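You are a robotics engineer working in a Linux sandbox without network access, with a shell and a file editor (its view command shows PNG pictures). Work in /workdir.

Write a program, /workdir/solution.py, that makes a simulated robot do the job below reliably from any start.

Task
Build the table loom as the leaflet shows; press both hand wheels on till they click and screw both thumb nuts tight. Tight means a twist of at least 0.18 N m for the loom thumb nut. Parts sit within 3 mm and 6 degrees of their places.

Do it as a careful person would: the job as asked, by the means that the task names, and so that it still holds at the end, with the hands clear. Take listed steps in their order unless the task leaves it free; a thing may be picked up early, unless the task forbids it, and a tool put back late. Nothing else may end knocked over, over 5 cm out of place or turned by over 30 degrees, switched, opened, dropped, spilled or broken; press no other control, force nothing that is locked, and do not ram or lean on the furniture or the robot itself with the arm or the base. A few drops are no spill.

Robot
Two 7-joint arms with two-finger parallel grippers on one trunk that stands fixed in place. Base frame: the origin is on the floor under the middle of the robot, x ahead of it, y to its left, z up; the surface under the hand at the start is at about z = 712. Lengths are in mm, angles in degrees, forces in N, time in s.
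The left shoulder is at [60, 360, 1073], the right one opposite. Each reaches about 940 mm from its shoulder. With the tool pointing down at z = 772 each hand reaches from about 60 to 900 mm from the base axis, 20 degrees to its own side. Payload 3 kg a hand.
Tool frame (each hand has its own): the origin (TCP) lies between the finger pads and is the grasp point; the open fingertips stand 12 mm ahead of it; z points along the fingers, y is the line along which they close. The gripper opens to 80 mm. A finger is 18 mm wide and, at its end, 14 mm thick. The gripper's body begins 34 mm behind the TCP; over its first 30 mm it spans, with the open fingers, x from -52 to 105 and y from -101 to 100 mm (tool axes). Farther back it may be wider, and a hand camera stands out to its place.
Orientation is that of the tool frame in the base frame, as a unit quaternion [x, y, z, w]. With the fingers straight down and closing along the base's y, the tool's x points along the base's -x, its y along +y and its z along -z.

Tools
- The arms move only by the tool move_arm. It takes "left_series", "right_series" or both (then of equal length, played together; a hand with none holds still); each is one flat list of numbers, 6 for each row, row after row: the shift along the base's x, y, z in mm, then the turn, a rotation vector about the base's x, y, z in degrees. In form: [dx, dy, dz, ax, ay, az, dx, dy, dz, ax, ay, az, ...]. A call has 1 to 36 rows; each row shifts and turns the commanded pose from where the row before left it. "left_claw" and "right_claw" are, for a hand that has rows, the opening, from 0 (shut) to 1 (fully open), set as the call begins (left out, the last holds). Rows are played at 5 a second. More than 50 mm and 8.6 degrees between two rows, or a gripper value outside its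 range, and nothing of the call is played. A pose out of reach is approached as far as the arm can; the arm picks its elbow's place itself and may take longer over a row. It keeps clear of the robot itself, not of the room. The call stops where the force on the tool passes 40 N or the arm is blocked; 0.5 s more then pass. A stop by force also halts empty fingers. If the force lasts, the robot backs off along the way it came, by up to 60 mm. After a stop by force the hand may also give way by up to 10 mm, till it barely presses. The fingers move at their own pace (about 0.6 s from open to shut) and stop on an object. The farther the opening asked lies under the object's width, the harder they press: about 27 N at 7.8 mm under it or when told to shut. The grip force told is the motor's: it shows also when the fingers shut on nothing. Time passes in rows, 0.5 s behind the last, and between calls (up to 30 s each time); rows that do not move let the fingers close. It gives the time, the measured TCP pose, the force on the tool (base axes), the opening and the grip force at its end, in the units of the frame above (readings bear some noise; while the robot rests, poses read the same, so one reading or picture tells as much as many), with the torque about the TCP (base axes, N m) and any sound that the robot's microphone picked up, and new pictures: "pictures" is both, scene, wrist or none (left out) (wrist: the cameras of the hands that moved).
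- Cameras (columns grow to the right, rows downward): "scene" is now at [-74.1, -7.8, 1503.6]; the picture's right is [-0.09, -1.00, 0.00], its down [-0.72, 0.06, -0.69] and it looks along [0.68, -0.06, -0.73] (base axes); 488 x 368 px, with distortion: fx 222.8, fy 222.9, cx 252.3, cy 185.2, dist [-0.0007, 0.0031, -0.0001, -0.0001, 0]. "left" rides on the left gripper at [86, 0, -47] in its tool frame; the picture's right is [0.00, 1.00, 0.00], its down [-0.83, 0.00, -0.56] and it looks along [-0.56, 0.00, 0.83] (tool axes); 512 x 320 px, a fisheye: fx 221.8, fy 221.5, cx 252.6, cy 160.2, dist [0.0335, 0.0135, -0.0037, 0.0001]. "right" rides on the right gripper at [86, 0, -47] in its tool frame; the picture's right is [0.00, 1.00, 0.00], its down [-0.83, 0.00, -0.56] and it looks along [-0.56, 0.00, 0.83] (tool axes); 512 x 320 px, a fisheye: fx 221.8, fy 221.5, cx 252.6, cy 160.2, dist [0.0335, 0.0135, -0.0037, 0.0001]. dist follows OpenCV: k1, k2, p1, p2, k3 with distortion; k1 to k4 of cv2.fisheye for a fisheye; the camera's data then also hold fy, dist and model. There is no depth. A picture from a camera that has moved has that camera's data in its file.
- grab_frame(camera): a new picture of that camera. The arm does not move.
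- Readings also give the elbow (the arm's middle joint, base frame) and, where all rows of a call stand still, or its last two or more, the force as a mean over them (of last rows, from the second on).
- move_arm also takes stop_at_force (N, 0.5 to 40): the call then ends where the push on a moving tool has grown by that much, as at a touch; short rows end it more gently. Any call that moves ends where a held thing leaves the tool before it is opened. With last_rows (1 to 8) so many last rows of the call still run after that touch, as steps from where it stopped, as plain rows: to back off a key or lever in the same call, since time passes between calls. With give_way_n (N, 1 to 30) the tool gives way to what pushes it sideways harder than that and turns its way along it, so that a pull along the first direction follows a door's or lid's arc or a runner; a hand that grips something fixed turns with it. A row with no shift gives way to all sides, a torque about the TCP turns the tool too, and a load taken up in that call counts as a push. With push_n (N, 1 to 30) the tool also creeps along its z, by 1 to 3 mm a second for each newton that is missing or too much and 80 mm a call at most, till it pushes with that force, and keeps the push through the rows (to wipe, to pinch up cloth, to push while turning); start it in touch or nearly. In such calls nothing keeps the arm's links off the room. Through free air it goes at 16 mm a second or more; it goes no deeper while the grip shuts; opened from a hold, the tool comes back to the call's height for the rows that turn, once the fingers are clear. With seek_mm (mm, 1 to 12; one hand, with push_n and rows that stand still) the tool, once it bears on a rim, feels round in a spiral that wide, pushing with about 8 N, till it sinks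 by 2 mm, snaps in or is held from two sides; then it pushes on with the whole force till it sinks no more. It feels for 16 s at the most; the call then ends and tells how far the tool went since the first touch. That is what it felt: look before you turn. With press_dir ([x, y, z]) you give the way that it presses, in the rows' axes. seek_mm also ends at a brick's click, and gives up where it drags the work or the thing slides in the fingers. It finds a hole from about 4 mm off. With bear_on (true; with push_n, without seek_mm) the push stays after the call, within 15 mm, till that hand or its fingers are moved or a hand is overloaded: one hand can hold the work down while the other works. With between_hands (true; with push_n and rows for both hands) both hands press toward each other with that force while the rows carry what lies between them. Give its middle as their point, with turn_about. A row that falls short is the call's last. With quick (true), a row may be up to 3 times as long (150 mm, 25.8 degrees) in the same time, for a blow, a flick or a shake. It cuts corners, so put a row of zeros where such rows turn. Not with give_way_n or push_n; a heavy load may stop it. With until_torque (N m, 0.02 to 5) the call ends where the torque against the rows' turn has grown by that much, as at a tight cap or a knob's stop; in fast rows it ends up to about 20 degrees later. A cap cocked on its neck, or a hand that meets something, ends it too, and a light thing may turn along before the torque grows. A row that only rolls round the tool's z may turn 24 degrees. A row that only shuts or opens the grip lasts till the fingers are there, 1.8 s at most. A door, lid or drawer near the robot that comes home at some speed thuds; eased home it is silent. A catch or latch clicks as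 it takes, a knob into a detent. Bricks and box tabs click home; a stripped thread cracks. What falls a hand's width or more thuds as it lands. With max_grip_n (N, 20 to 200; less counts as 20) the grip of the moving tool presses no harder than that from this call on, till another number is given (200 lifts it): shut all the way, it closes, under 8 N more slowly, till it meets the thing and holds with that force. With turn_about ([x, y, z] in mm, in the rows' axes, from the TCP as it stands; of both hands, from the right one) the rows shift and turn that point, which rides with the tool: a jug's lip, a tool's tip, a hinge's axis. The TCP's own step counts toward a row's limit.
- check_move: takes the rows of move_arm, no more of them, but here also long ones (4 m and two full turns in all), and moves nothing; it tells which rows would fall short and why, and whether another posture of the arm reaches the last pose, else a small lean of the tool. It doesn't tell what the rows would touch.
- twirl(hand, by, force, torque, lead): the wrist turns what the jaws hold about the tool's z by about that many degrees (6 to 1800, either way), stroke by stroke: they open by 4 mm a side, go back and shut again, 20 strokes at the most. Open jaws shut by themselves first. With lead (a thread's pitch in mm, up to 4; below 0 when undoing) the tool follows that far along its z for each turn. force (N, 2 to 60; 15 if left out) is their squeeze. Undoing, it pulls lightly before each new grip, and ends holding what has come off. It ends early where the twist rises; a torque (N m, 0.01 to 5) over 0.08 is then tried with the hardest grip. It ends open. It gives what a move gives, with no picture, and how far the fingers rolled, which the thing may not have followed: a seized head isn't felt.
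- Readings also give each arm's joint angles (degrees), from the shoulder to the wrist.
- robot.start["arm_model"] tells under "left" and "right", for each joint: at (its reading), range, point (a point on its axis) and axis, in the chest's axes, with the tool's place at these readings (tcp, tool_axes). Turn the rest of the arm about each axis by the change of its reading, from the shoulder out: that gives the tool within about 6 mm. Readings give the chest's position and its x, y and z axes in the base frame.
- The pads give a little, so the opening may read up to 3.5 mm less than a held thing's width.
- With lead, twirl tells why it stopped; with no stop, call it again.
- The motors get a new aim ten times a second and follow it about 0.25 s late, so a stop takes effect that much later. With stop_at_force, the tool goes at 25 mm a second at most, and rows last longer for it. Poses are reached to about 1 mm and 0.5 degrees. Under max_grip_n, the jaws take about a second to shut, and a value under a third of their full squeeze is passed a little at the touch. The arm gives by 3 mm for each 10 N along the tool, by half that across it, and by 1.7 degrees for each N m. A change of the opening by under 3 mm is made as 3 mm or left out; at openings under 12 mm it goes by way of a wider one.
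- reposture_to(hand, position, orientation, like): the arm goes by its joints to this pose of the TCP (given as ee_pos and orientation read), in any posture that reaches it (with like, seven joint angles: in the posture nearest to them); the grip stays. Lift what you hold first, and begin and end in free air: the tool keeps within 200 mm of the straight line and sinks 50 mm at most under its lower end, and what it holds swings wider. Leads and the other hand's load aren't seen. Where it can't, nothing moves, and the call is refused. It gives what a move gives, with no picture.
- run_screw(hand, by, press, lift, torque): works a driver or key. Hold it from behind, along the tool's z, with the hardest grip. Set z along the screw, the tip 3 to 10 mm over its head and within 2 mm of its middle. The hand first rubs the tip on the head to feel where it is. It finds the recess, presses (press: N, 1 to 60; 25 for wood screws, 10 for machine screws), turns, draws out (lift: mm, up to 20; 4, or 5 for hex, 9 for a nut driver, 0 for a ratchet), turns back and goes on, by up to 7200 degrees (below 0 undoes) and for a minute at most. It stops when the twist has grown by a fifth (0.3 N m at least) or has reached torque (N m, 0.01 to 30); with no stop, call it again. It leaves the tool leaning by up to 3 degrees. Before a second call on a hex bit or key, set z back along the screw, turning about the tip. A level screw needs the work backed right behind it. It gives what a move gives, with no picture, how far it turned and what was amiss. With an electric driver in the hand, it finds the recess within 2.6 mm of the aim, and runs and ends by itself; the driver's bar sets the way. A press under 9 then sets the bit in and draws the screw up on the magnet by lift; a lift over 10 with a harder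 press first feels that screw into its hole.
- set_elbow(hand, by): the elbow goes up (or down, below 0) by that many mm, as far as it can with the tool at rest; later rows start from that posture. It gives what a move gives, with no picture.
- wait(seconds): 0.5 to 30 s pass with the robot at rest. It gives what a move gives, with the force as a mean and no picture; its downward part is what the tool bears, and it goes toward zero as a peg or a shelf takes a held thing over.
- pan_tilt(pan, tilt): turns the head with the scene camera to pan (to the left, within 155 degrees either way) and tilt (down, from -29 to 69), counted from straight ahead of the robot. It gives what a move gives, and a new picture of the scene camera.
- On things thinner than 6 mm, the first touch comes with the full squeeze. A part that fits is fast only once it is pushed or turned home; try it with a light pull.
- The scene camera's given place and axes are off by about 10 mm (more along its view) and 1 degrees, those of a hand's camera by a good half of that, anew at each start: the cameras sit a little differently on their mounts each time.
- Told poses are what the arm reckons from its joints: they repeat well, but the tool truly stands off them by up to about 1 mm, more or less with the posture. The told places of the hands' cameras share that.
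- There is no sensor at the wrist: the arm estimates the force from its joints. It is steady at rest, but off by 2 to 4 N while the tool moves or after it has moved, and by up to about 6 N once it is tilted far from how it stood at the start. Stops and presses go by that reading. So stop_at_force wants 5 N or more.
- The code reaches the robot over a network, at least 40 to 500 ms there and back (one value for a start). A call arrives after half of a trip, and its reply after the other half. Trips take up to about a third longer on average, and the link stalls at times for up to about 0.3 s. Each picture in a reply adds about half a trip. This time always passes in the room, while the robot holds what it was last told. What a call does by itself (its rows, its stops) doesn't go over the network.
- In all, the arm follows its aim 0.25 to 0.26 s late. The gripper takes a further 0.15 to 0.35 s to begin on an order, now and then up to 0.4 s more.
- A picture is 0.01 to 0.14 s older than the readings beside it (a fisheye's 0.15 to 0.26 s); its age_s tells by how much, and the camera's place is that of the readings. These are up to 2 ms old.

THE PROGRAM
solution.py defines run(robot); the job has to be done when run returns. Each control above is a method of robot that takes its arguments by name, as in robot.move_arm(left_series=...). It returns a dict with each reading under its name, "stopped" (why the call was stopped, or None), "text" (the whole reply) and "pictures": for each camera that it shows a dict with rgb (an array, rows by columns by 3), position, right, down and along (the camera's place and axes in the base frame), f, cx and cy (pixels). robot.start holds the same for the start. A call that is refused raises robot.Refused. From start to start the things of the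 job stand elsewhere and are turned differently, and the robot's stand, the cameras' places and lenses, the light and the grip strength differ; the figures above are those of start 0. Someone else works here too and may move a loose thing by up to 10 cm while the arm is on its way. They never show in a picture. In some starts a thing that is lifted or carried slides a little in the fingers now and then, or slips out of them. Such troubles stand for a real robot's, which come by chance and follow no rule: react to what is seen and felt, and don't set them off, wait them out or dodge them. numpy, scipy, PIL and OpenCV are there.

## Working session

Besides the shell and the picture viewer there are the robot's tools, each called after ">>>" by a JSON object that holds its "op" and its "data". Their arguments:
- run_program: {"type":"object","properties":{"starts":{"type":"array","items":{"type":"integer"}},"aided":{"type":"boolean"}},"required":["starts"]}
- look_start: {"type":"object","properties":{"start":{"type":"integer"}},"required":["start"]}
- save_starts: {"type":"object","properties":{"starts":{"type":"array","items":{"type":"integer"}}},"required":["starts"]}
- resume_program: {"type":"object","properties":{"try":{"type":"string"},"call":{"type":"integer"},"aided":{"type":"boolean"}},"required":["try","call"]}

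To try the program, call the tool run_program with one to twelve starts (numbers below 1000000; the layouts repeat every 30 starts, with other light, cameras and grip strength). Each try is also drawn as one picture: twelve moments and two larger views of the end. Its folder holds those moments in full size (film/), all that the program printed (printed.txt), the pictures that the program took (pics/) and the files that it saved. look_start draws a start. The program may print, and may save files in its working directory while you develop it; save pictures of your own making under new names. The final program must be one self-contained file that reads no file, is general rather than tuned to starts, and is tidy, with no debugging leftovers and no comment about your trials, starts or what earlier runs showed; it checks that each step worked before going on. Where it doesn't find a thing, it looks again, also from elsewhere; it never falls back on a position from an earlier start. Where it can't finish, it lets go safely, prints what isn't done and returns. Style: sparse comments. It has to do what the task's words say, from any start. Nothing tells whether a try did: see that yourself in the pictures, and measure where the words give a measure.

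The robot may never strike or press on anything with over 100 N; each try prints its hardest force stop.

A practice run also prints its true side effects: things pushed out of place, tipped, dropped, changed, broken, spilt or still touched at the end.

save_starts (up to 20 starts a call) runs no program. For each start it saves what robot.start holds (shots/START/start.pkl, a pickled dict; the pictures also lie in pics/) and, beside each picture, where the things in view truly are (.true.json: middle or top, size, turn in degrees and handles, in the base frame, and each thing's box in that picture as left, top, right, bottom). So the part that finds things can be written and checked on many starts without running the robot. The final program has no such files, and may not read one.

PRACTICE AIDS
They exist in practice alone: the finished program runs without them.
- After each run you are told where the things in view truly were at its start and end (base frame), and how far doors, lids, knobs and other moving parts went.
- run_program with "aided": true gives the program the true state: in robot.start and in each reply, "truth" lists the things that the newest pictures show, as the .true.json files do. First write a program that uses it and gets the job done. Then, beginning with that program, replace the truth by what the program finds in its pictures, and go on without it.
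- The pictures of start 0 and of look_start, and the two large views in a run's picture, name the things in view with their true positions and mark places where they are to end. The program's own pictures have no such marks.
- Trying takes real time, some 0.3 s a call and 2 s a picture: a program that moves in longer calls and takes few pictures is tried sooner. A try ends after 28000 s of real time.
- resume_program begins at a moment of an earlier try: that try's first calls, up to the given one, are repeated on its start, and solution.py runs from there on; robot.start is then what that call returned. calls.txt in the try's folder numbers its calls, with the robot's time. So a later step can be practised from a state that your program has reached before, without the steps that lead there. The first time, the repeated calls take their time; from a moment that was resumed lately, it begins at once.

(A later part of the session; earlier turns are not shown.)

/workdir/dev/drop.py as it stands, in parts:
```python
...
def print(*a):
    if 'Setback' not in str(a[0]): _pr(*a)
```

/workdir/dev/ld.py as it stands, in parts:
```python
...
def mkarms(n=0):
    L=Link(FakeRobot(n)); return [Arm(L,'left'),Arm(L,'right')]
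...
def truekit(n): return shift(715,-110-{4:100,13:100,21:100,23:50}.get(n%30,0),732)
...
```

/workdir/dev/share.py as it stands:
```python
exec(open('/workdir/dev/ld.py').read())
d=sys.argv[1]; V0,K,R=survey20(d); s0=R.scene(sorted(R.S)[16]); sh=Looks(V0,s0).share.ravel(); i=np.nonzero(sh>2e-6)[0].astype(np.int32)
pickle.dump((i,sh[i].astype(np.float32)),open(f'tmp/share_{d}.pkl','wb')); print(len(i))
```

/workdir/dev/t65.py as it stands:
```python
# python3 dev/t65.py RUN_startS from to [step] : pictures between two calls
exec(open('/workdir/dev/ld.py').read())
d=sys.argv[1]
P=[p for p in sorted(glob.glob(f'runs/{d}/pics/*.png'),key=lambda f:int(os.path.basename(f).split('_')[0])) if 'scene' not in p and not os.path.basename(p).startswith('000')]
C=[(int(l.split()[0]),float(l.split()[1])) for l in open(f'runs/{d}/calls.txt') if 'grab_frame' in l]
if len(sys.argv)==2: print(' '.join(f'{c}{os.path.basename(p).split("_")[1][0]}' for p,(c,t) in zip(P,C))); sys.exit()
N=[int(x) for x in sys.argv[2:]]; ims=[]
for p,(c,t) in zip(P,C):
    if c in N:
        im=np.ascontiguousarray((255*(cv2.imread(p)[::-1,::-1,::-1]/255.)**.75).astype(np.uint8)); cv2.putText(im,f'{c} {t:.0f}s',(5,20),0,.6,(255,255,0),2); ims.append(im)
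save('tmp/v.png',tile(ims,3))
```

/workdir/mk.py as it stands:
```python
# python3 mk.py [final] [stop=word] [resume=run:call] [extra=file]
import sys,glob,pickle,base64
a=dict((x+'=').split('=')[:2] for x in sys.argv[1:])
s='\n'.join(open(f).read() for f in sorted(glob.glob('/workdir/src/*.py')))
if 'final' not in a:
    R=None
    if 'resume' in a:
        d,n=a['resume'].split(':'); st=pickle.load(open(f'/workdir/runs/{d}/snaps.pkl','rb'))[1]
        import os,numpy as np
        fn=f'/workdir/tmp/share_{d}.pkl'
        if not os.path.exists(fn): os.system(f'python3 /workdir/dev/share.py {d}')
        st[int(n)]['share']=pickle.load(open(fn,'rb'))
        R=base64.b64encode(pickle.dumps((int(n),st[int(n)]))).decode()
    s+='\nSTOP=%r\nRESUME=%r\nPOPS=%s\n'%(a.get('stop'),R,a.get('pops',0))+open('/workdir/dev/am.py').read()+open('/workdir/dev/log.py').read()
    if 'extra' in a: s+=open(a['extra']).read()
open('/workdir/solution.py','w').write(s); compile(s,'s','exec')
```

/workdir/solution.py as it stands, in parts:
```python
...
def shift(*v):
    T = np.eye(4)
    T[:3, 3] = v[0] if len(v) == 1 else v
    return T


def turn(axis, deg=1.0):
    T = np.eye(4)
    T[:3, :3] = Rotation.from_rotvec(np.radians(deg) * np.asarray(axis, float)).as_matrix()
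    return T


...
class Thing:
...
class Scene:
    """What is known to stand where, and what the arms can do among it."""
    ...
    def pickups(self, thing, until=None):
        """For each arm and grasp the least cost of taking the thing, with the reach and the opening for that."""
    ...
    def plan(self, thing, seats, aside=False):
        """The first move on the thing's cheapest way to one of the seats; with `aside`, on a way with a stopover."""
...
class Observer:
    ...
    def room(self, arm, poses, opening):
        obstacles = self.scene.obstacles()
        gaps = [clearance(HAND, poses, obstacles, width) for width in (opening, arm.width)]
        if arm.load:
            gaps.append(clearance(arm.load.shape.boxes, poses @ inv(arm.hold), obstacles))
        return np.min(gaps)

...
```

```bash
cd /workdir && export OMP_NUM_THREADS=1 OPENBLAS_NUM_THREADS=1 && cat > dev/t73.py <<'EOF'
exec(open('/workdir/dev/ld.py').read())
# does a thing set aside hinder the parts still in their holders
for start in (0,4):
    sc=Scene(truekit(start),mkarms(start%30)); sc.room[0].pose=sc.kit
    w=[t for t in sc.parts if t.kind=='wheel'][1]; r=[t for t in sc.parts if t.kind=='rod']
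    S=[s for s in sc.seats if s.kind=='wheel'][1:]
    print('free',round(sc.plan(w,S).cost,2),[round(sc.pickups(x)[0].min(),2) for x in r])
    for kind,pose in [('shuttle',shift(-140,-310,-6)@turn(Z,a)) for a in (0,60,90)]+[('key',shift(-80,-280,-1)@turn(Z,a)) for a in (0,90)]:
        th=Thing(kind,sc.kit@pose); sc.parts.append(th)
        print(start,kind,pose[:2,0].round(1),round(sc.plan(w,S).cost,2),[round(sc.pickups(x)[0].min(),2) for x in r],'own',round(sc.plan(th,[s for s in sc.seats if s.kind==kind]).cost,2),flush=True)
        sc.parts.remove(th)
EOF
python3 dev/t73.py; python3 mk.py final; python3 -m pyflakes solution.py 2>&1 | head; awk 'length>130' solution.py | wc -l; diff solution.py solution_056.py
```

```text
free 4.3 [np.float64(0.92), np.float64(0.92)]
0 shuttle [1. 0.] 4.3 [np.float64(0.92), np.float64(0.92)] own 2.37
0 shuttle [0.5 0.9] 4.3 [np.float64(0.92), np.float64(0.92)] own 2.37
0 shuttle [0. 1.] 4.3 [np.float64(0.92), np.float64(0.92)] own 2.37
0 key [1. 0.] 4.3 [np.float64(0.92), np.float64(0.92)] own 1.2
0 key [0. 1.] 4.3 [np.float64(0.92), np.float64(0.92)] own 1.89
free 4.3 [np.float64(0.93), np.float64(0.94)]
4 shuttle [1. 0.] 4.3 [np.float64(0.93), np.float64(0.94)] own 2.35
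4 shuttle [0.5 0.9] 4.3 [np.float64(0.93), np.float64(0.94)] own 2.35
4 shuttle [0. 1.] 4.3 [np.float64(0.93), np.float64(0.94)] own 2.35
4 key [1. 0.] 4.3 [np.float64(0.93), np.float64(0.94)] own 1.19
4 key [0. 1.] 4.3 [np.float64(0.93), np.float64(0.94)] own 1.89
python3.13: No module named pyflakes
0
1131,1133c1131
<                     for roll in (0, -5, 5, -9, 9) for x in (0, -25, 25)],
<                   *[(shift(x, 0, 0) @ turn(X, roll), 15.5, SLIGHT[2:5], [10, 11], [0], 2 * SELDOM)
<                     for roll in (-13, 13, -15, 15, -17, 17) for x in (0, -12, 12, -25, 25)]),
---
>                     for roll in (0, -5, 5, -9, 9) for x in (0, -25, 25)]),
1303c1301
<         """Roomy places on the mat that the loom won't crowd, the handiest and the safest from the table's edge first."""
---
>         """Roomy places on the mat that the loom won't crowd, the handiest first."""
1308,1309c1306
<         brink = np.maximum(-140 - places[:, 0], 0)
<         merit, chosen = room - np.abs(apply(self.kit, places)[:, 1] + 100) / 30 - places[:, 0] / 30 - brink / 1.5, []
---
>         merit, chosen = room - np.abs(apply(self.kit, places)[:, 1] + 100) / 30 - places[:, 0] / 30, []
1456c1453
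<         self.askew, self.shaken, self.looks, self.vain_searches = False, False, None, 0
---
>         self.askew, self.shaken, self.looks = False, False, None
1664d1660
<             self.vain_searches += 1
1697c1693
< PATIENCE, SEARCHES = 20, 6
---
> PATIENCE = 20
2145c2141
<         while self.undone() and idle < PATIENCE and self.vain_searches < SEARCHES:
---
>         while self.undone() and idle < PATIENCE:
```

>>> {"op": "run_program", "data": {"starts": [260,261,262,263,264,265,266,267,268,269,270,271]}}

```text
start 260: the program ran to its end; ended at 1356 s after 725 calls; force stops 0; side effects: none; picture: runs/057_start260/film.png
truly, at the start (base frame, mm): loom side middle [665.0, 235.0, 784.0], turned 0.0 degrees; loom side middle [665.0, 175.0, 784.0], turned 0.0 degrees; loom beam middle [727.0, -284.0, 731.0], turned -90.0 degrees; loom rod middle [735.0, -406.0, 726.0], turned -90.0 degrees; blue heddle middle [740.0, 115.0, 757.0], turned -90.0 degrees; loom beam middle [727.0, -344.0, 731.0], turned -90.0 degrees; loom rod middle [735.0, -456.0, 726.0], turned -90.0 degrees; yellow heddle middle [740.0, 60.0, 757.0], turned -90.0 degrees; bearing key middle [594.0, -127.0, 731.0], turned 71.0 degrees; bearing key middle [585.0, 101.0, 731.0], turned -15.0 degrees; bearing key middle [571.0, 18.0, 731.0], turned 1.0 degrees; bearing key middle [656.0, 291.0, 725.0], turned -106.0 degrees; loom top bar middle [543.0, -80.0, 731.0], turned 0.0 degrees; loom shuttle middle [571.0, -193.0, 726.0], turned 101.0 degrees; loom hand wheel middle [580.0, -284.0, 738.0], turned -90.0 degrees; loom thumb nut middle [526.0, -299.0, 724.0], turned -47.0 degrees
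truly, at the end (base frame, mm): loom side middle [777.0, -110.0, 788.0], turned 90.0 degrees; loom side middle [657.0, -109.0, 788.0], turned -90.0 degrees; loom beam middle [711.0, -9.0, 762.0], turned -90.0 degrees; loom rod middle [717.0, -48.0, 774.0], turned -91.0 degrees; blue heddle middle [717.0, -94.0, 791.0], turned -90.0 degrees; loom beam middle [710.0, -209.0, 762.0], turned -90.0 degrees; loom rod middle [718.0, -172.0, 774.0], turned -91.0 degrees; yellow heddle middle [717.0, -126.0, 791.0], turned -90.0 degrees; bearing key middle [776.0, -210.0, 783.0], turned 90.0 degrees; bearing key middle [777.0, -10.0, 783.0], turned 90.0 degrees; bearing key middle [657.0, -209.0, 783.0], turned 90.0 degrees; bearing key middle [657.0, -9.0, 783.0], turned 90.0 degrees; loom top bar middle [717.0, -111.0, 839.0], turned -90.0 degrees; loom shuttle middle [717.0, -110.0, 847.0], turned 90.0 degrees; loom hand wheel middle [637.0, -9.0, 762.0], turned -90.0 degrees; loom thumb nut middle [777.0, -110.0, 850.0], turned -161.0 degrees
The far nut bore 0.23 N m after 6.01 turns.
The near nut bore 0.34 N m after 6.01 turns.
Setback: the shuttle is not as last seen.
Setback: lost the shuttle.
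The loom is built.

start 261: the program ran to its end; ended at 1225 s after 646 calls; force stops 0; side effects: none; picture: runs/057_start261/film.png
truly, at the start (base frame, mm): loom side middle [665.0, 135.0, 784.0], turned 0.0 degrees; loom side middle [665.0, 75.0, 784.0], turned 0.0 degrees; loom beam middle [727.0, -384.0, 731.0], turned -90.0 degrees; loom rod middle [735.0, -504.0, 726.0], turned -90.0 degrees; blue heddle middle [740.0, 15.0, 757.0], turned -90.0 degrees; loom beam middle [727.0, -444.0, 731.0], turned -90.0 degrees; loom rod middle [735.0, -554.0, 726.0], turned -90.0 degrees; yellow heddle middle [740.0, -40.0, 757.0], turned -90.0 degrees; bearing key middle [575.0, -3.0, 731.0], turned -159.0 degrees; bearing key middle [523.0, -58.0, 731.0], turned -141.0 degrees; bearing key middle [527.0, 27.0, 731.0], turned -172.0 degrees; bearing key middle [580.0, 38.0, 731.0], turned 89.0 degrees; loom top bar middle [543.0, -180.0, 731.0], turned 0.0 degrees; loom shuttle middle [575.0, -310.0, 726.0], turned -90.0 degrees; loom hand wheel middle [580.0, -384.0, 738.0], turned -90.0 degrees; loom thumb nut middle [540.0, -404.0, 724.0], turned 177.0 degrees
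truly, at the end (base frame, mm): loom side middle [776.0, -209.0, 788.0], turned 90.0 degrees; loom side middle [657.0, -208.0, 788.0], turned 90.0 degrees; loom beam middle [710.0, -108.0, 762.0], turned -91.0 degrees; loom rod middle [717.0, -147.0, 774.0], turned -90.0 degrees; blue heddle middle [717.0, -193.0, 791.0], turned -91.0 degrees; loom beam middle [708.0, -308.0, 762.0], turned -90.0 degrees; loom rod middle [717.0, -271.0, 774.0], turned -91.0 degrees; yellow heddle middle [717.0, -224.0, 791.0], turned -90.0 degrees; bearing key middle [658.0, -108.0, 783.0], turned 90.0 degrees; bearing key middle [776.0, -109.0, 783.0], turned 90.0 degrees; bearing key middle [775.0, -309.0, 783.0], turned -90.0 degrees; bearing key middle [656.0, -308.0, 783.0], turned -90.0 degrees; loom top bar middle [717.0, -209.0, 839.0], turned -90.0 degrees; loom shuttle middle [717.0, -209.0, 847.0], turned -90.0 degrees; loom hand wheel middle [636.0, -108.0, 762.0], turned -91.0 degrees; loom thumb nut middle [776.0, -209.0, 850.0], turned 160.0 degrees
The far nut bore 0.33 N m after 5.97 turns.
The near nut bore 0.41 N m after 5.97 turns.
The loom is built.

start 262: the program ran to its end; ended at 1025 s after 552 calls; force stops 0; side effects: loom wheel1 on the floor; picture: runs/057_start262/film.png
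truly, at the start (base frame, mm): loom side middle [665.0, 235.0, 784.0], turned 0.0 degrees; loom side middle [665.0, 175.0, 784.0], turned 0.0 degrees; loom beam middle [727.0, -284.0, 731.0], turned -90.0 degrees; loom rod middle [735.0, -404.0, 726.0], turned -90.0 degrees; blue heddle middle [740.0, 115.0, 757.0], turned -90.0 degrees; loom beam middle [727.0, -344.0, 731.0], turned -90.0 degrees; loom rod middle [735.0, -454.0, 726.0], turned -90.0 degrees; yellow heddle middle [740.0, 60.0, 757.0], turned -90.0 degrees; bearing key middle [514.0, 191.0, 731.0], turned 138.0 degrees; bearing key middle [511.0, 139.0, 731.0], turned -61.0 degrees; bearing key middle [606.0, -14.0, 731.0], turned -21.0 degrees; bearing key middle [630.0, 95.0, 731.0], turned -146.0 degrees; loom top bar middle [543.0, -80.0, 731.0], turned 0.0 degrees; loom shuttle middle [575.0, -210.0, 726.0], turned -90.0 degrees; loom hand wheel middle [580.0, -284.0, 738.0], turned -90.0 degrees; loom thumb nut middle [523.0, -458.0, 724.0], turned 155.0 degrees
truly, at the end (base frame, mm): loom side middle [776.0, -110.0, 788.0], turned 90.0 degrees; loom side middle [656.0, -109.0, 788.0], turned 90.0 degrees; loom beam middle [710.0, -9.0, 762.0], turned -90.0 degrees; loom rod middle [735.0, -404.0, 726.0], turned -90.0 degrees; blue heddle middle [740.0, 115.0, 757.0], turned -90.0 degrees; loom beam middle [708.0, -209.0, 762.0], turned -90.0 degrees; loom rod middle [735.0, -454.0, 726.0], turned -90.0 degrees; yellow heddle middle [740.0, 60.0, 757.0], turned -90.0 degrees; bearing key middle [657.0, -9.0, 783.0], turned 90.0 degrees; bearing key middle [656.0, -209.0, 783.0], turned -90.0 degrees; bearing key middle [776.0, -209.0, 783.0], turned -90.0 degrees; bearing key middle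 [777.0, -9.0, 783.0], turned 90.0 degrees; loom top bar middle [543.0, -80.0, 731.0], turned 0.0 degrees; loom shuttle middle [575.0, -210.0, 726.0], turned -90.0 degrees; loom hand wheel middle [637.0, -9.0, 762.0], turned -90.0 degrees; loom thumb nut middle [523.0, -458.0, 724.0], turned 155.0 degrees
Setback: lost the wheel.
Setback: lost the wheel.
Setback: no way to take the wheel.
Setback: no way to take the wheel.
Setback: no way to take the wheel.
Setback: no way to take the wheel.
Setback: no way to take the wheel.
Setback: lost the wheel.
Setback: no way to take the wheel.
Setback: no way to take the wheel.
Setback: no way to take the wheel.
Setback: lost the wheel.
Setback: no way to take the wheel.
Setback: lost the wheel.
Setback: no way to take the wheel.
Setback: no way to take the wheel.
Setback: no way to take the wheel.
Setback: no way to take the wheel.
Setback: no way to take the wheel.
Setback: no way to take the wheel.
Not done: right wheel, left rod, right rod, blue heddle, yellow heddle, bar, far nut, near nut, shuttle.

start 263: the program ran to its end; ended at 1190 s after 661 calls; force stops 0; side effects: none; picture: runs/057_start263/film.png
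truly, at the start (base frame, mm): loom side middle [665.0, 185.0, 784.0], turned 0.0 degrees; loom side middle [665.0, 125.0, 784.0], turned 0.0 degrees; loom beam middle [727.0, -335.0, 731.0], turned -90.0 degrees; loom rod middle [735.0, -455.0, 726.0], turned -90.0 degrees; blue heddle middle [740.0, 65.0, 757.0], turned -90.0 degrees; loom beam middle [727.0, -395.0, 731.0], turned -90.0 degrees; loom rod middle [735.0, -505.0, 726.0], turned -90.0 degrees; yellow heddle middle [740.0, 10.0, 757.0], turned -90.0 degrees; bearing key middle [604.0, 218.0, 731.0], turned 146.0 degrees; bearing key middle [615.0, -207.0, 731.0], turned 86.0 degrees; bearing key middle [593.0, 54.0, 731.0], turned -90.0 degrees; bearing key middle [496.0, -20.0, 725.0], turned -28.0 degrees; loom top bar middle [543.0, -130.0, 731.0], turned 0.0 degrees; loom shuttle middle [575.0, -260.0, 726.0], turned -90.0 degrees; loom hand wheel middle [580.0, -334.0, 738.0], turned -90.0 degrees; loom thumb nut middle [522.0, -385.0, 724.0], turned 28.0 degrees
truly, at the end (base frame, mm): loom side middle [776.0, -160.0, 788.0], turned 90.0 degrees; loom side middle [656.0, -160.0, 788.0], turned -90.0 degrees; loom beam middle [709.0, -59.0, 762.0], turned -90.0 degrees; loom rod middle [717.0, -98.0, 774.0], turned 90.0 degrees; blue heddle middle [716.0, -144.0, 791.0], turned -90.0 degrees; loom beam middle [709.0, -259.0, 762.0], turned -90.0 degrees; loom rod middle [716.0, -221.0, 774.0], turned -90.0 degrees; yellow heddle middle [716.0, -175.0, 791.0], turned -90.0 degrees; bearing key middle [656.0, -59.0, 783.0], turned 90.0 degrees; bearing key middle [776.0, -60.0, 783.0], turned -90.0 degrees; bearing key middle [656.0, -259.0, 783.0], turned -90.0 degrees; bearing key middle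 [776.0, -259.0, 783.0], turned 90.0 degrees; loom top bar middle [717.0, -159.0, 839.0], turned 90.0 degrees; loom shuttle middle [718.0, -159.0, 847.0], turned -90.0 degrees; loom hand wheel middle [636.0, -59.0, 762.0], turned -90.0 degrees; loom thumb nut middle [776.0, -160.0, 850.0], turned -111.0 degrees
The far nut bore 0.24 N m after 5.97 turns.
The near nut bore 0.37 N m after 5.97 turns.
The loom is built.

start 264: the program ran to its end; ended at 1442 s after 732 calls; force stops 0; side effects: none; picture: runs/057_start264/film.png
truly, at the start (base frame, mm): loom side middle [665.0, 235.0, 784.0], turned 0.0 degrees; loom side middle [665.0, 175.0, 784.0], turned 0.0 degrees; loom beam middle [727.0, -285.0, 731.0], turned -90.0 degrees; loom rod middle [735.0, -405.0, 726.0], turned -90.0 degrees; blue heddle middle [740.0, 115.0, 757.0], turned -90.0 degrees; loom beam middle [727.0, -345.0, 731.0], turned -90.0 degrees; loom rod middle [735.0, -455.0, 726.0], turned -90.0 degrees; yellow heddle middle [740.0, 60.0, 757.0], turned -90.0 degrees; bearing key middle [598.0, -59.0, 731.0], turned 132.0 degrees; bearing key middle [511.0, 131.0, 731.0], turned -84.0 degrees; bearing key middle [566.0, 136.0, 731.0], turned 149.0 degrees; bearing key middle [631.0, 61.0, 731.0], turned -116.0 degrees; loom top bar middle [543.0, -80.0, 731.0], turned 0.0 degrees; loom shuttle middle [575.0, -210.0, 726.0], turned -90.0 degrees; loom hand wheel middle [580.0, -284.0, 738.0], turned -90.0 degrees; loom thumb nut middle [531.0, -463.0, 724.0], turned 154.0 degrees
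truly, at the end (base frame, mm): loom side middle [776.0, -109.0, 788.0], turned 90.0 degrees; loom side middle [656.0, -109.0, 788.0], turned 90.0 degrees; loom beam middle [709.0, -10.0, 762.0], turned -90.0 degrees; loom rod middle [717.0, -48.0, 774.0], turned 90.0 degrees; blue heddle middle [716.0, -94.0, 791.0], turned -90.0 degrees; loom beam middle [708.0, -209.0, 762.0], turned -90.0 degrees; loom rod middle [717.0, -171.0, 774.0], turned -90.0 degrees; yellow heddle middle [716.0, -125.0, 791.0], turned -90.0 degrees; bearing key middle [776.0, -10.0, 783.0], turned 90.0 degrees; bearing key middle [656.0, -209.0, 783.0], turned -90.0 degrees; bearing key middle [657.0, -9.0, 783.0], turned 90.0 degrees; bearing key middle [776.0, -209.0, 783.0], turned -90.0 degrees; loom top bar middle [717.0, -109.0, 839.0], turned 90.0 degrees; loom shuttle middle [717.0, -110.0, 847.0], turned -90.0 degrees; loom hand wheel middle [636.0, -9.0, 762.0], turned -90.0 degrees; loom thumb nut middle [656.0, -109.0, 850.0], turned -134.0 degrees
Setback: lost the key.
Setback: the key is not as last seen.
Setback: lost the key.
The far nut bore 0.52 N m after 5.97 turns.
The near nut bore 0.43 N m after 6.03 turns.
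The loom is built.

start 265: the program ran to its end; ended at 1561 s after 698 calls; force stops 0; side effects: none; picture: runs/057_start265/film.png
truly, at the start (base frame, mm): loom side middle [665.0, 235.0, 784.0], turned 0.0 degrees; loom side middle [665.0, 175.0, 784.0], turned 0.0 degrees; loom beam middle [727.0, -285.0, 731.0], turned -90.0 degrees; loom rod middle [735.0, -405.0, 726.0], turned -90.0 degrees; blue heddle middle [740.0, 115.0, 757.0], turned -90.0 degrees; loom beam middle [727.0, -345.0, 731.0], turned -90.0 degrees; loom rod middle [735.0, -455.0, 726.0], turned -90.0 degrees; yellow heddle middle [740.0, 60.0, 757.0], turned -90.0 degrees; bearing key middle [593.0, 121.0, 731.0], turned -46.0 degrees; bearing key middle [610.0, -49.0, 731.0], turned 137.0 degrees; bearing key middle [604.0, -132.0, 731.0], turned -62.0 degrees; bearing key middle [637.0, 304.0, 725.0], turned 30.0 degrees; loom top bar middle [543.0, -80.0, 731.0], turned 0.0 degrees; loom shuttle middle [502.0, 90.0, 724.0], turned -177.0 degrees; loom hand wheel middle [580.0, -284.0, 738.0], turned -90.0 degrees; loom thumb nut middle [500.0, -392.0, 719.0], turned 33.0 degrees
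truly, at the end (base frame, mm): loom side middle [777.0, -110.0, 788.0], turned 90.0 degrees; loom side middle [658.0, -110.0, 788.0], turned -90.0 degrees; loom beam middle [711.0, -10.0, 762.0], turned -90.0 degrees; loom rod middle [718.0, -48.0, 774.0], turned 91.0 degrees; blue heddle middle [718.0, -94.0, 791.0], turned -90.0 degrees; loom beam middle [711.0, -210.0, 762.0], turned -90.0 degrees; loom rod middle [718.0, -172.0, 774.0], turned -90.0 degrees; yellow heddle middle [718.0, -126.0, 791.0], turned -90.0 degrees; bearing key middle [658.0, -10.0, 783.0], turned -90.0 degrees; bearing key middle [777.0, -10.0, 783.0], turned 90.0 degrees; bearing key middle [777.0, -209.0, 783.0], turned -90.0 degrees; bearing key middle [658.0, -210.0, 783.0], turned -90.0 degrees; loom top bar middle [717.0, -110.0, 839.0], turned 91.0 degrees; loom shuttle middle [718.0, -110.0, 847.0], turned -90.0 degrees; loom hand wheel middle [637.0, -11.0, 762.0], turned -90.0 degrees; loom hand wheel middle [637.0, -211.0, 762.0], turned -90.0 degrees
The far nut bore 0.28 N m after 5.97 turns.
The near nut bore 0.34 N m after 5.97 turns.
The loom is built.

start 266: the program ran to its end; ended at 1564 s after 725 calls; force stops 0; side effects: none; picture: runs/057_start266/film.png
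truly, at the start (base frame, mm): loom side middle [665.0, 235.0, 784.0], turned 0.0 degrees; loom side middle [665.0, 175.0, 784.0], turned 0.0 degrees; loom beam middle [727.0, -285.0, 731.0], turned -90.0 degrees; loom rod middle [735.0, -405.0, 726.0], turned -90.0 degrees; blue heddle middle [740.0, 115.0, 757.0], turned -90.0 degrees; loom beam middle [727.0, -345.0, 731.0], turned -90.0 degrees; loom rod middle [735.0, -455.0, 726.0], turned -90.0 degrees; yellow heddle middle [740.0, 60.0, 757.0], turned -90.0 degrees; bearing key middle [601.0, -68.0, 731.0], turned -116.0 degrees; bearing key middle [602.0, -9.0, 731.0], turned 149.0 degrees; bearing key middle [561.0, 36.0, 731.0], turned 142.0 degrees; bearing key middle [512.0, 118.0, 731.0], turned -163.0 degrees; loom top bar middle [543.0, -80.0, 731.0], turned 0.0 degrees; loom shuttle middle [575.0, -210.0, 726.0], turned -90.0 degrees; loom hand wheel middle [580.0, -284.0, 738.0], turned -90.0 degrees; loom thumb nut middle [613.0, -488.0, 724.0], turned 101.0 degrees
truly, at the end (base frame, mm): loom side middle [777.0, -110.0, 788.0], turned 90.0 degrees; loom side middle [657.0, -110.0, 788.0], turned 90.0 degrees; loom beam middle [710.0, -9.0, 762.0], turned -90.0 degrees; loom rod middle [718.0, -48.0, 774.0], turned 90.0 degrees; blue heddle middle [718.0, -94.0, 791.0], turned -90.0 degrees; loom beam middle [709.0, -209.0, 762.0], turned -90.0 degrees; loom rod middle [718.0, -171.0, 774.0], turned -90.0 degrees; yellow heddle middle [718.0, -125.0, 791.0], turned -90.0 degrees; bearing key middle [776.0, -10.0, 783.0], turned -90.0 degrees; bearing key middle [776.0, -210.0, 783.0], turned 90.0 degrees; bearing key middle [658.0, -10.0, 783.0], turned 90.0 degrees; bearing key middle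 [657.0, -209.0, 783.0], turned 90.0 degrees; loom top bar middle [718.0, -109.0, 839.0], turned 90.0 degrees; loom shuttle middle [719.0, -110.0, 847.0], turned -90.0 degrees; loom hand wheel middle [636.0, -9.0, 762.0], turned -90.0 degrees; loom thumb nut middle [657.0, -110.0, 850.0], turned -84.0 degrees
Setback: the side has nearly slipped out.
Setback: lost the side.
Setback: lost the side.
Setback: the side has nearly slipped out.
Setback: lost the side.
The far nut bore 0.34 N m after 5.99 turns.
The near nut bore 0.30 N m after 6.03 turns.
The loom is built.

start 267: the program ran to its end; ended at 524 s after 246 calls; force stops 0; side effects: none; picture: runs/057_start267/film.png
truly, at the start (base frame, mm): loom side middle [665.0, 235.0, 784.0], turned 0.0 degrees; loom side middle [665.0, 175.0, 784.0], turned 0.0 degrees; loom beam middle [727.0, -285.0, 731.0], turned -90.0 degrees; loom rod middle [735.0, -405.0, 726.0], turned -90.0 degrees; blue heddle middle [740.0, 115.0, 757.0], turned -90.0 degrees; loom beam middle [727.0, -345.0, 731.0], turned -90.0 degrees; loom rod middle [735.0, -455.0, 726.0], turned -90.0 degrees; yellow heddle middle [740.0, 60.0, 757.0], turned -90.0 degrees; bearing key middle [587.0, 137.0, 731.0], turned 89.0 degrees; bearing key middle [630.0, 73.0, 731.0], turned -2.0 degrees; bearing key middle [499.0, 157.0, 725.0], turned -58.0 degrees; bearing key middle [622.0, -269.0, 731.0], turned 139.0 degrees; loom top bar middle [543.0, -80.0, 731.0], turned 0.0 degrees; loom shuttle middle [608.0, -178.0, 726.0], turned 167.0 degrees; loom hand wheel middle [580.0, -284.0, 738.0], turned -90.0 degrees; loom thumb nut middle [588.0, -480.0, 724.0], turned -29.0 degrees
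truly, at the end (base frame, mm): loom side middle [775.0, -111.0, 788.0], turned 90.0 degrees; loom side middle [655.0, -110.0, 788.0], turned -90.0 degrees; loom beam middle [728.0, -309.0, 731.0], turned 90.0 degrees; loom rod middle [735.0, -405.0, 726.0], turned -90.0 degrees; blue heddle middle [740.0, 115.0, 757.0], turned -90.0 degrees; loom beam middle [727.0, -344.0, 731.0], turned -90.0 degrees; loom rod middle [735.0, -455.0, 726.0], turned -90.0 degrees; yellow heddle middle [740.0, 60.0, 757.0], turned -90.0 degrees; bearing key middle [587.0, 137.0, 731.0], turned 89.0 degrees; bearing key middle [575.0, -416.0, 731.0], turned 90.0 degrees; bearing key middle [499.0, 157.0, 725.0], turned -58.0 degrees; bearing key middle [622.0, -269.0, 731.0], turned 139.0 degrees; loom top bar middle [543.0, -80.0, 731.0], turned 0.0 degrees; loom shuttle middle [562.0, -211.0, 726.0], turned 120.0 degrees; loom hand wheel middle [580.0, -284.0, 738.0], turned -90.0 degrees; loom thumb nut middle [588.0, -480.0, 724.0], turned -29.0 degrees
Setback: lost the beam.
Setback: no way to take the beam.
Setback: no way to take the beam.
Setback: no way to take the beam.
Setback: no way to take the beam.
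Setback: no way to take the beam.
Setback: no way to take the beam.
Setback: no way to take the beam.
Setback: no way to take the beam.
Setback: no way to take the beam.
Setback: no way to take the beam.
Setback: no way to take the beam.
Setback: no way to take the beam.
Setback: no way to take the beam.
Setback: no way to take the beam.
Setback: no way to take the beam.
Setback: no way to take the beam.
Setback: no way to take the beam.
Setback: no way to take the beam.
Setback: no way to take the beam.
Not done: left beam, right beam, far left key, near left key, far right key, near right key, left wheel, right wheel, left rod, right rod, blue heddle, yellow heddle, bar, far nut, near nut, shuttle.

start 268: the program ran to its end; ended at 1428 s after 706 calls; force stops 0; side effects: none; picture: runs/057_start268/film.png
truly, at the start (base frame, mm): loom side middle [665.0, 235.0, 784.0], turned 0.0 degrees; loom side middle [665.0, 175.0, 784.0], turned 0.0 degrees; loom beam middle [727.0, -285.0, 731.0], turned -90.0 degrees; loom rod middle [735.0, -405.0, 726.0], turned -90.0 degrees; blue heddle middle [740.0, 115.0, 757.0], turned -90.0 degrees; loom beam middle [727.0, -345.0, 731.0], turned -90.0 degrees; loom rod middle [735.0, -455.0, 726.0], turned -90.0 degrees; yellow heddle middle [740.0, 60.0, 757.0], turned -90.0 degrees; bearing key middle [495.0, 202.0, 725.0], turned 8.0 degrees; bearing key middle [598.0, -76.0, 731.0], turned 43.0 degrees; bearing key middle [569.0, 114.0, 731.0], turned -169.0 degrees; bearing key middle [525.0, 68.0, 731.0], turned -49.0 degrees; loom top bar middle [543.0, -80.0, 731.0], turned 0.0 degrees; loom shuttle middle [519.0, -238.0, 726.0], turned -62.0 degrees; loom hand wheel middle [580.0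, -284.0, 738.0], turned -90.0 degrees; loom thumb nut middle [605.0, -182.0, 724.0], turned -13.0 degrees
truly, at the end (base frame, mm): loom side middle [777.0, -109.0, 788.0], turned 90.0 degrees; loom side middle [658.0, -109.0, 788.0], turned 90.0 degrees; loom beam middle [711.0, -9.0, 762.0], turned -90.0 degrees; loom rod middle [718.0, -48.0, 774.0], turned 90.0 degrees; blue heddle middle [717.0, -94.0, 791.0], turned -90.0 degrees; loom beam middle [710.0, -209.0, 762.0], turned -90.0 degrees; loom rod middle [718.0, -171.0, 774.0], turned -90.0 degrees; yellow heddle middle [717.0, -125.0, 791.0], turned -90.0 degrees; bearing key middle [657.0, -209.0, 783.0], turned -90.0 degrees; bearing key middle [777.0, -9.0, 783.0], turned -90.0 degrees; bearing key middle [658.0, -9.0, 783.0], turned 90.0 degrees; bearing key middle [776.0, -209.0, 783.0], turned -90.0 degrees; loom top bar middle [718.0, -110.0, 839.0], turned 90.0 degrees; loom shuttle middle [719.0, -110.0, 847.0], turned 90.0 degrees; loom hand wheel middle [637.0, -9.0, 762.0], turned -90.0 degrees; loom thumb nut middle [777.0, -109.0, 850.0], turned -40.0 degrees
Setback: the key does not go in.
Setback: lost the rod.
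The far nut bore 0.46 N m after 6.01 turns.
The near nut bore 0.40 N m after 5.97 turns.
The loom is built.

start 269: the program ran to its end; ended at 1332 s after 647 calls; force stops 0; side effects: none; picture: runs/057_start269/film.png
truly, at the start (base frame, mm): loom side middle [665.0, 235.0, 784.0], turned 0.0 degrees; loom side middle [665.0, 175.0, 784.0], turned 0.0 degrees; loom beam middle [727.0, -285.0, 731.0], turned -90.0 degrees; loom rod middle [735.0, -405.0, 726.0], turned -90.0 degrees; blue heddle middle [740.0, 115.0, 757.0], turned -90.0 degrees; loom beam middle [727.0, -345.0, 731.0], turned -90.0 degrees; loom rod middle [735.0, -455.0, 726.0], turned -90.0 degrees; yellow heddle middle [740.0, 60.0, 757.0], turned -90.0 degrees; bearing key middle [580.0, 58.0, 731.0], turned -84.0 degrees; bearing key middle [604.0, 8.0, 731.0], turned 139.0 degrees; bearing key middle [537.0, 96.0, 731.0], turned -145.0 degrees; bearing key middle [606.0, -44.0, 731.0], turned 155.0 degrees; loom top bar middle [543.0, -80.0, 731.0], turned 0.0 degrees; loom shuttle middle [535.0, -207.0, 726.0], turned -100.0 degrees; loom hand wheel middle [580.0, -284.0, 738.0], turned -90.0 degrees; loom thumb nut middle [515.0, -446.0, 724.0], turned -70.0 degrees
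truly, at the end (base frame, mm): loom side middle [777.0, -110.0, 788.0], turned 90.0 degrees; loom side middle [657.0, -110.0, 788.0], turned 90.0 degrees; loom beam middle [711.0, -10.0, 762.0], turned -90.0 degrees; loom rod middle [717.0, -48.0, 774.0], turned -90.0 degrees; blue heddle middle [718.0, -94.0, 791.0], turned -90.0 degrees; loom beam middle [710.0, -209.0, 762.0], turned -90.0 degrees; loom rod middle [717.0, -171.0, 774.0], turned -90.0 degrees; yellow heddle middle [718.0, -125.0, 791.0], turned -90.0 degrees; bearing key middle [658.0, -10.0, 783.0], turned -90.0 degrees; bearing key middle [776.0, -209.0, 783.0], turned -90.0 degrees; bearing key middle [657.0, -209.0, 783.0], turned -90.0 degrees; bearing key middle [777.0, -10.0, 783.0], turned 90.0 degrees; loom top bar middle [716.0, -109.0, 839.0], turned -90.0 degrees; loom shuttle middle [717.0, -109.0, 847.0], turned -90.0 degrees; loom hand wheel middle [637.0, -10.0, 762.0], turned -90.0 degrees; loom thumb nut middle [657.0, -110.0, 850.0], turned -86.0 degrees
The far nut bore 0.29 N m after 5.97 turns.
The near nut bore 0.27 N m after 5.99 turns.
The loom is built.

start 270: the program ran to its end; ended at 1629 s after 828 calls; force stops 0; side effects: none; picture: runs/057_start270/film.png
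truly, at the start (base frame, mm): loom side middle [665.0, 235.0, 784.0], turned 0.0 degrees; loom side middle [665.0, 175.0, 784.0], turned 0.0 degrees; loom beam middle [727.0, -285.0, 731.0], turned -90.0 degrees; loom rod middle [735.0, -405.0, 726.0], turned -90.0 degrees; blue heddle middle [740.0, 115.0, 757.0], turned -90.0 degrees; loom beam middle [727.0, -345.0, 731.0], turned -90.0 degrees; loom rod middle [735.0, -455.0, 726.0], turned -90.0 degrees; yellow heddle middle [740.0, 60.0, 757.0], turned -90.0 degrees; bearing key middle [640.0, 97.0, 731.0], turned 103.0 degrees; bearing key middle [533.0, 31.0, 731.0], turned -11.0 degrees; bearing key middle [599.0, -38.0, 731.0], turned 64.0 degrees; bearing key middle [852.0, 13.0, 725.0], turned 146.0 degrees; loom top bar middle [543.0, -80.0, 731.0], turned 0.0 degrees; loom shuttle middle [499.0, -250.0, 724.0], turned -40.0 degrees; loom hand wheel middle [580.0, -284.0, 738.0], turned -90.0 degrees; loom thumb nut middle [630.0, -456.0, 724.0], turned 71.0 degrees
truly, at the end (base frame, mm): loom side middle [776.0, -109.0, 788.0], turned 90.0 degrees; loom side middle [656.0, -109.0, 788.0], turned 90.0 degrees; loom beam middle [709.0, -9.0, 762.0], turned -90.0 degrees; loom rod middle [717.0, -47.0, 774.0], turned 90.0 degrees; blue heddle middle [717.0, -93.0, 791.0], turned -90.0 degrees; loom beam middle [708.0, -209.0, 762.0], turned -90.0 degrees; loom rod middle [717.0, -171.0, 774.0], turned -90.0 degrees; yellow heddle middle [716.0, -125.0, 791.0], turned -90.0 degrees; bearing key middle [657.0, -9.0, 783.0], turned 90.0 degrees; bearing key middle [656.0, -209.0, 783.0], turned 90.0 degrees; bearing key middle [776.0, -209.0, 783.0], turned -90.0 degrees; bearing key middle [776.0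, -9.0, 783.0], turned 90.0 degrees; loom top bar middle [717.0, -109.0, 839.0], turned 90.0 degrees; loom shuttle middle [716.0, -108.0, 847.0], turned -90.0 degrees; loom hand wheel middle [635.0, -10.0, 762.0], turned -90.0 degrees; loom thumb nut middle [656.0, -109.0, 850.0], turned -125.0 degrees
Setback: no grip on the key.
Setback: lost the key.
The far nut bore 0.34 N m after 5.97 turns.
The near nut bore 0.35 N m after 6.00 turns.
Setback: lost the shuttle.
The loom is built.

start 271: the program ran to its end; ended at 1503 s after 752 calls; force stops 0; side effects: none; picture: runs/057_start271/film.png
truly, at the start (base frame, mm): loom side middle [665.0, 235.0, 784.0], turned 0.0 degrees; loom side middle [665.0, 175.0, 784.0], turned 0.0 degrees; loom beam middle [727.0, -284.0, 731.0], turned -90.0 degrees; loom rod middle [735.0, -404.0, 726.0], turned -90.0 degrees; blue heddle middle [740.0, 115.0, 757.0], turned -90.0 degrees; loom beam middle [727.0, -344.0, 731.0], turned -90.0 degrees; loom rod middle [735.0, -454.0, 726.0], turned -90.0 degrees; yellow heddle middle [740.0, 60.0, 757.0], turned -90.0 degrees; bearing key middle [614.0, 306.0, 721.0], turned 4.0 degrees; bearing key middle [632.0, 206.0, 731.0], turned 1.0 degrees; bearing key middle [578.0, 67.0, 731.0], turned 150.0 degrees; bearing key middle [604.0, -132.0, 731.0], turned -47.0 degrees; loom top bar middle [543.0, -80.0, 731.0], turned 0.0 degrees; loom shuttle middle [511.0, 103.0, 726.0], turned -11.0 degrees; loom hand wheel middle [580.0, -284.0, 738.0], turned -90.0 degrees; loom thumb nut middle [544.0, -424.0, 724.0], turned 41.0 degrees
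truly, at the end (base frame, mm): loom side middle [777.0, -111.0, 788.0], turned 90.0 degrees; loom side middle [657.0, -111.0, 788.0], turned -90.0 degrees; loom beam middle [710.0, -11.0, 762.0], turned -90.0 degrees; loom rod middle [718.0, -49.0, 774.0], turned -90.0 degrees; blue heddle middle [717.0, -95.0, 791.0], turned -90.0 degrees; loom beam middle [710.0, -210.0, 762.0], turned -90.0 degrees; loom rod middle [718.0, -173.0, 774.0], turned -90.0 degrees; yellow heddle middle [717.0, -127.0, 791.0], turned -90.0 degrees; bearing key middle [777.0, -211.0, 783.0], turned -90.0 degrees; bearing key middle [657.0, -11.0, 783.0], turned -90.0 degrees; bearing key middle [657.0, -210.0, 783.0], turned -90.0 degrees; bearing key middle [777.0, -11.0, 783.0], turned 90.0 degrees; loom top bar middle [717.0, -110.0, 839.0], turned -91.0 degrees; loom shuttle middle [717.0, -110.0, 847.0], turned -90.0 degrees; loom hand wheel middle [636.0, -10.0, 762.0], turned -90.0 degrees; loom thumb nut middle [657.0, -111.0, 850.0], turned -68.0 degrees
Setback: lost the wheel.
The far nut bore 0.26 N m after 5.97 turns.
The near nut bore 0.43 N m after 6.02 turns.
The loom is built.
```

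```bash
cd /workdir && cp solution.py solution_057.py && cp -r src src_057 && export OMP_NUM_THREADS=1 OPENBLAS_NUM_THREADS=1 && python3 dev/t65.py 057_start262 && python3 dev/t65.py 057_start267
```

```text
3l 5l 7l 9l 11l 13l 15l 17l 20r 22r 24r 26r 28r 30r 32r 34r 36r 38r 42r 46r 50r 58r 60r 68r 70r 73l 81l 83l 92l 96r 104r 106r 115r 119r 127r 129r 134r 138r 145r 147r 152r 156r 158r 161l 168l 170l 172l 177l 180l 182l 185r 193r 195r 200r 204r 212r 214r 218r 221r 229r 231r 236r 240r 248r 250r 254r 281r 288r 290r 292r 295l 298l 300l 302l 304l 306l 309l 311l 313l 316r 318r 320r 322r 324r 326r 328r 330r 332r 338r 344r 346r 348r 350r 353r 357r 361r 365r 367r 371r 375r 379r 381r 384r 387r 390r 393r 395r 397r 399r 402r 406l 408l 411l 413l 416l 418l 420l 422l 425r 427r 429r 431r 433r 435r 437r 439r 441r 443r 445r 447r 451r 454r 456r 458r 460r 464r 467r 470r 472r 474r 476r 478r 480r 482r 484r 486r 488r 490r 492r 494r 496r 500r 504r 508r 512r 516r 520r 524r 528r 532r 534r 536r 540r 544r 548r 551r
3l 5l 7l 9l 11l 13l 15l 17l 20r 22r 24r 26r 28r 30r 32r 34r 36r 40r 44r 52r 54r 62r 64r 66r 68r 70r 77r 79r 85r 87r 89r 95r 97r 105l 113l 115l 124l 128r 136r 138r 147r 151r 158r 160r 162r 168r 175r 177r 179r 181r 183r 185r 187r 189r 191r 193r 195r 197r 199r 201r 203r 205r 207r 209r 211r 213r 215r 217r 219r 221r 223r 225r 227r 229r 231r 233r 235r 237r 239r 241r 243r 245r
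```

```bash
cd /workdir && export OMP_NUM_THREADS=1 OPENBLAS_NUM_THREADS=1 && python3 dev/t65.py 057_start262 281 288 290 292 295 328 332 338 344 && cp tmp/v.png tmp/v1.png && python3 dev/t65.py 057_start267 151 158 160 162 168 175; sed -n 280,292p runs/057_start262/calls.txt
```

```text
280 498.3 s move_arm
281 498.4 s grab_frame
282 499.3 s move_arm
283 501.7 s move_arm
284 503.6 s move_arm
285 505.2 s move_arm
286 506.7 s move_arm
287 508.0 s move_arm
288 508.1 s grab_frame
289 512.9 s move_arm
290 513.0 s grab_frame
291 517.7 s move_arm
292 517.8 s grab_frame
```

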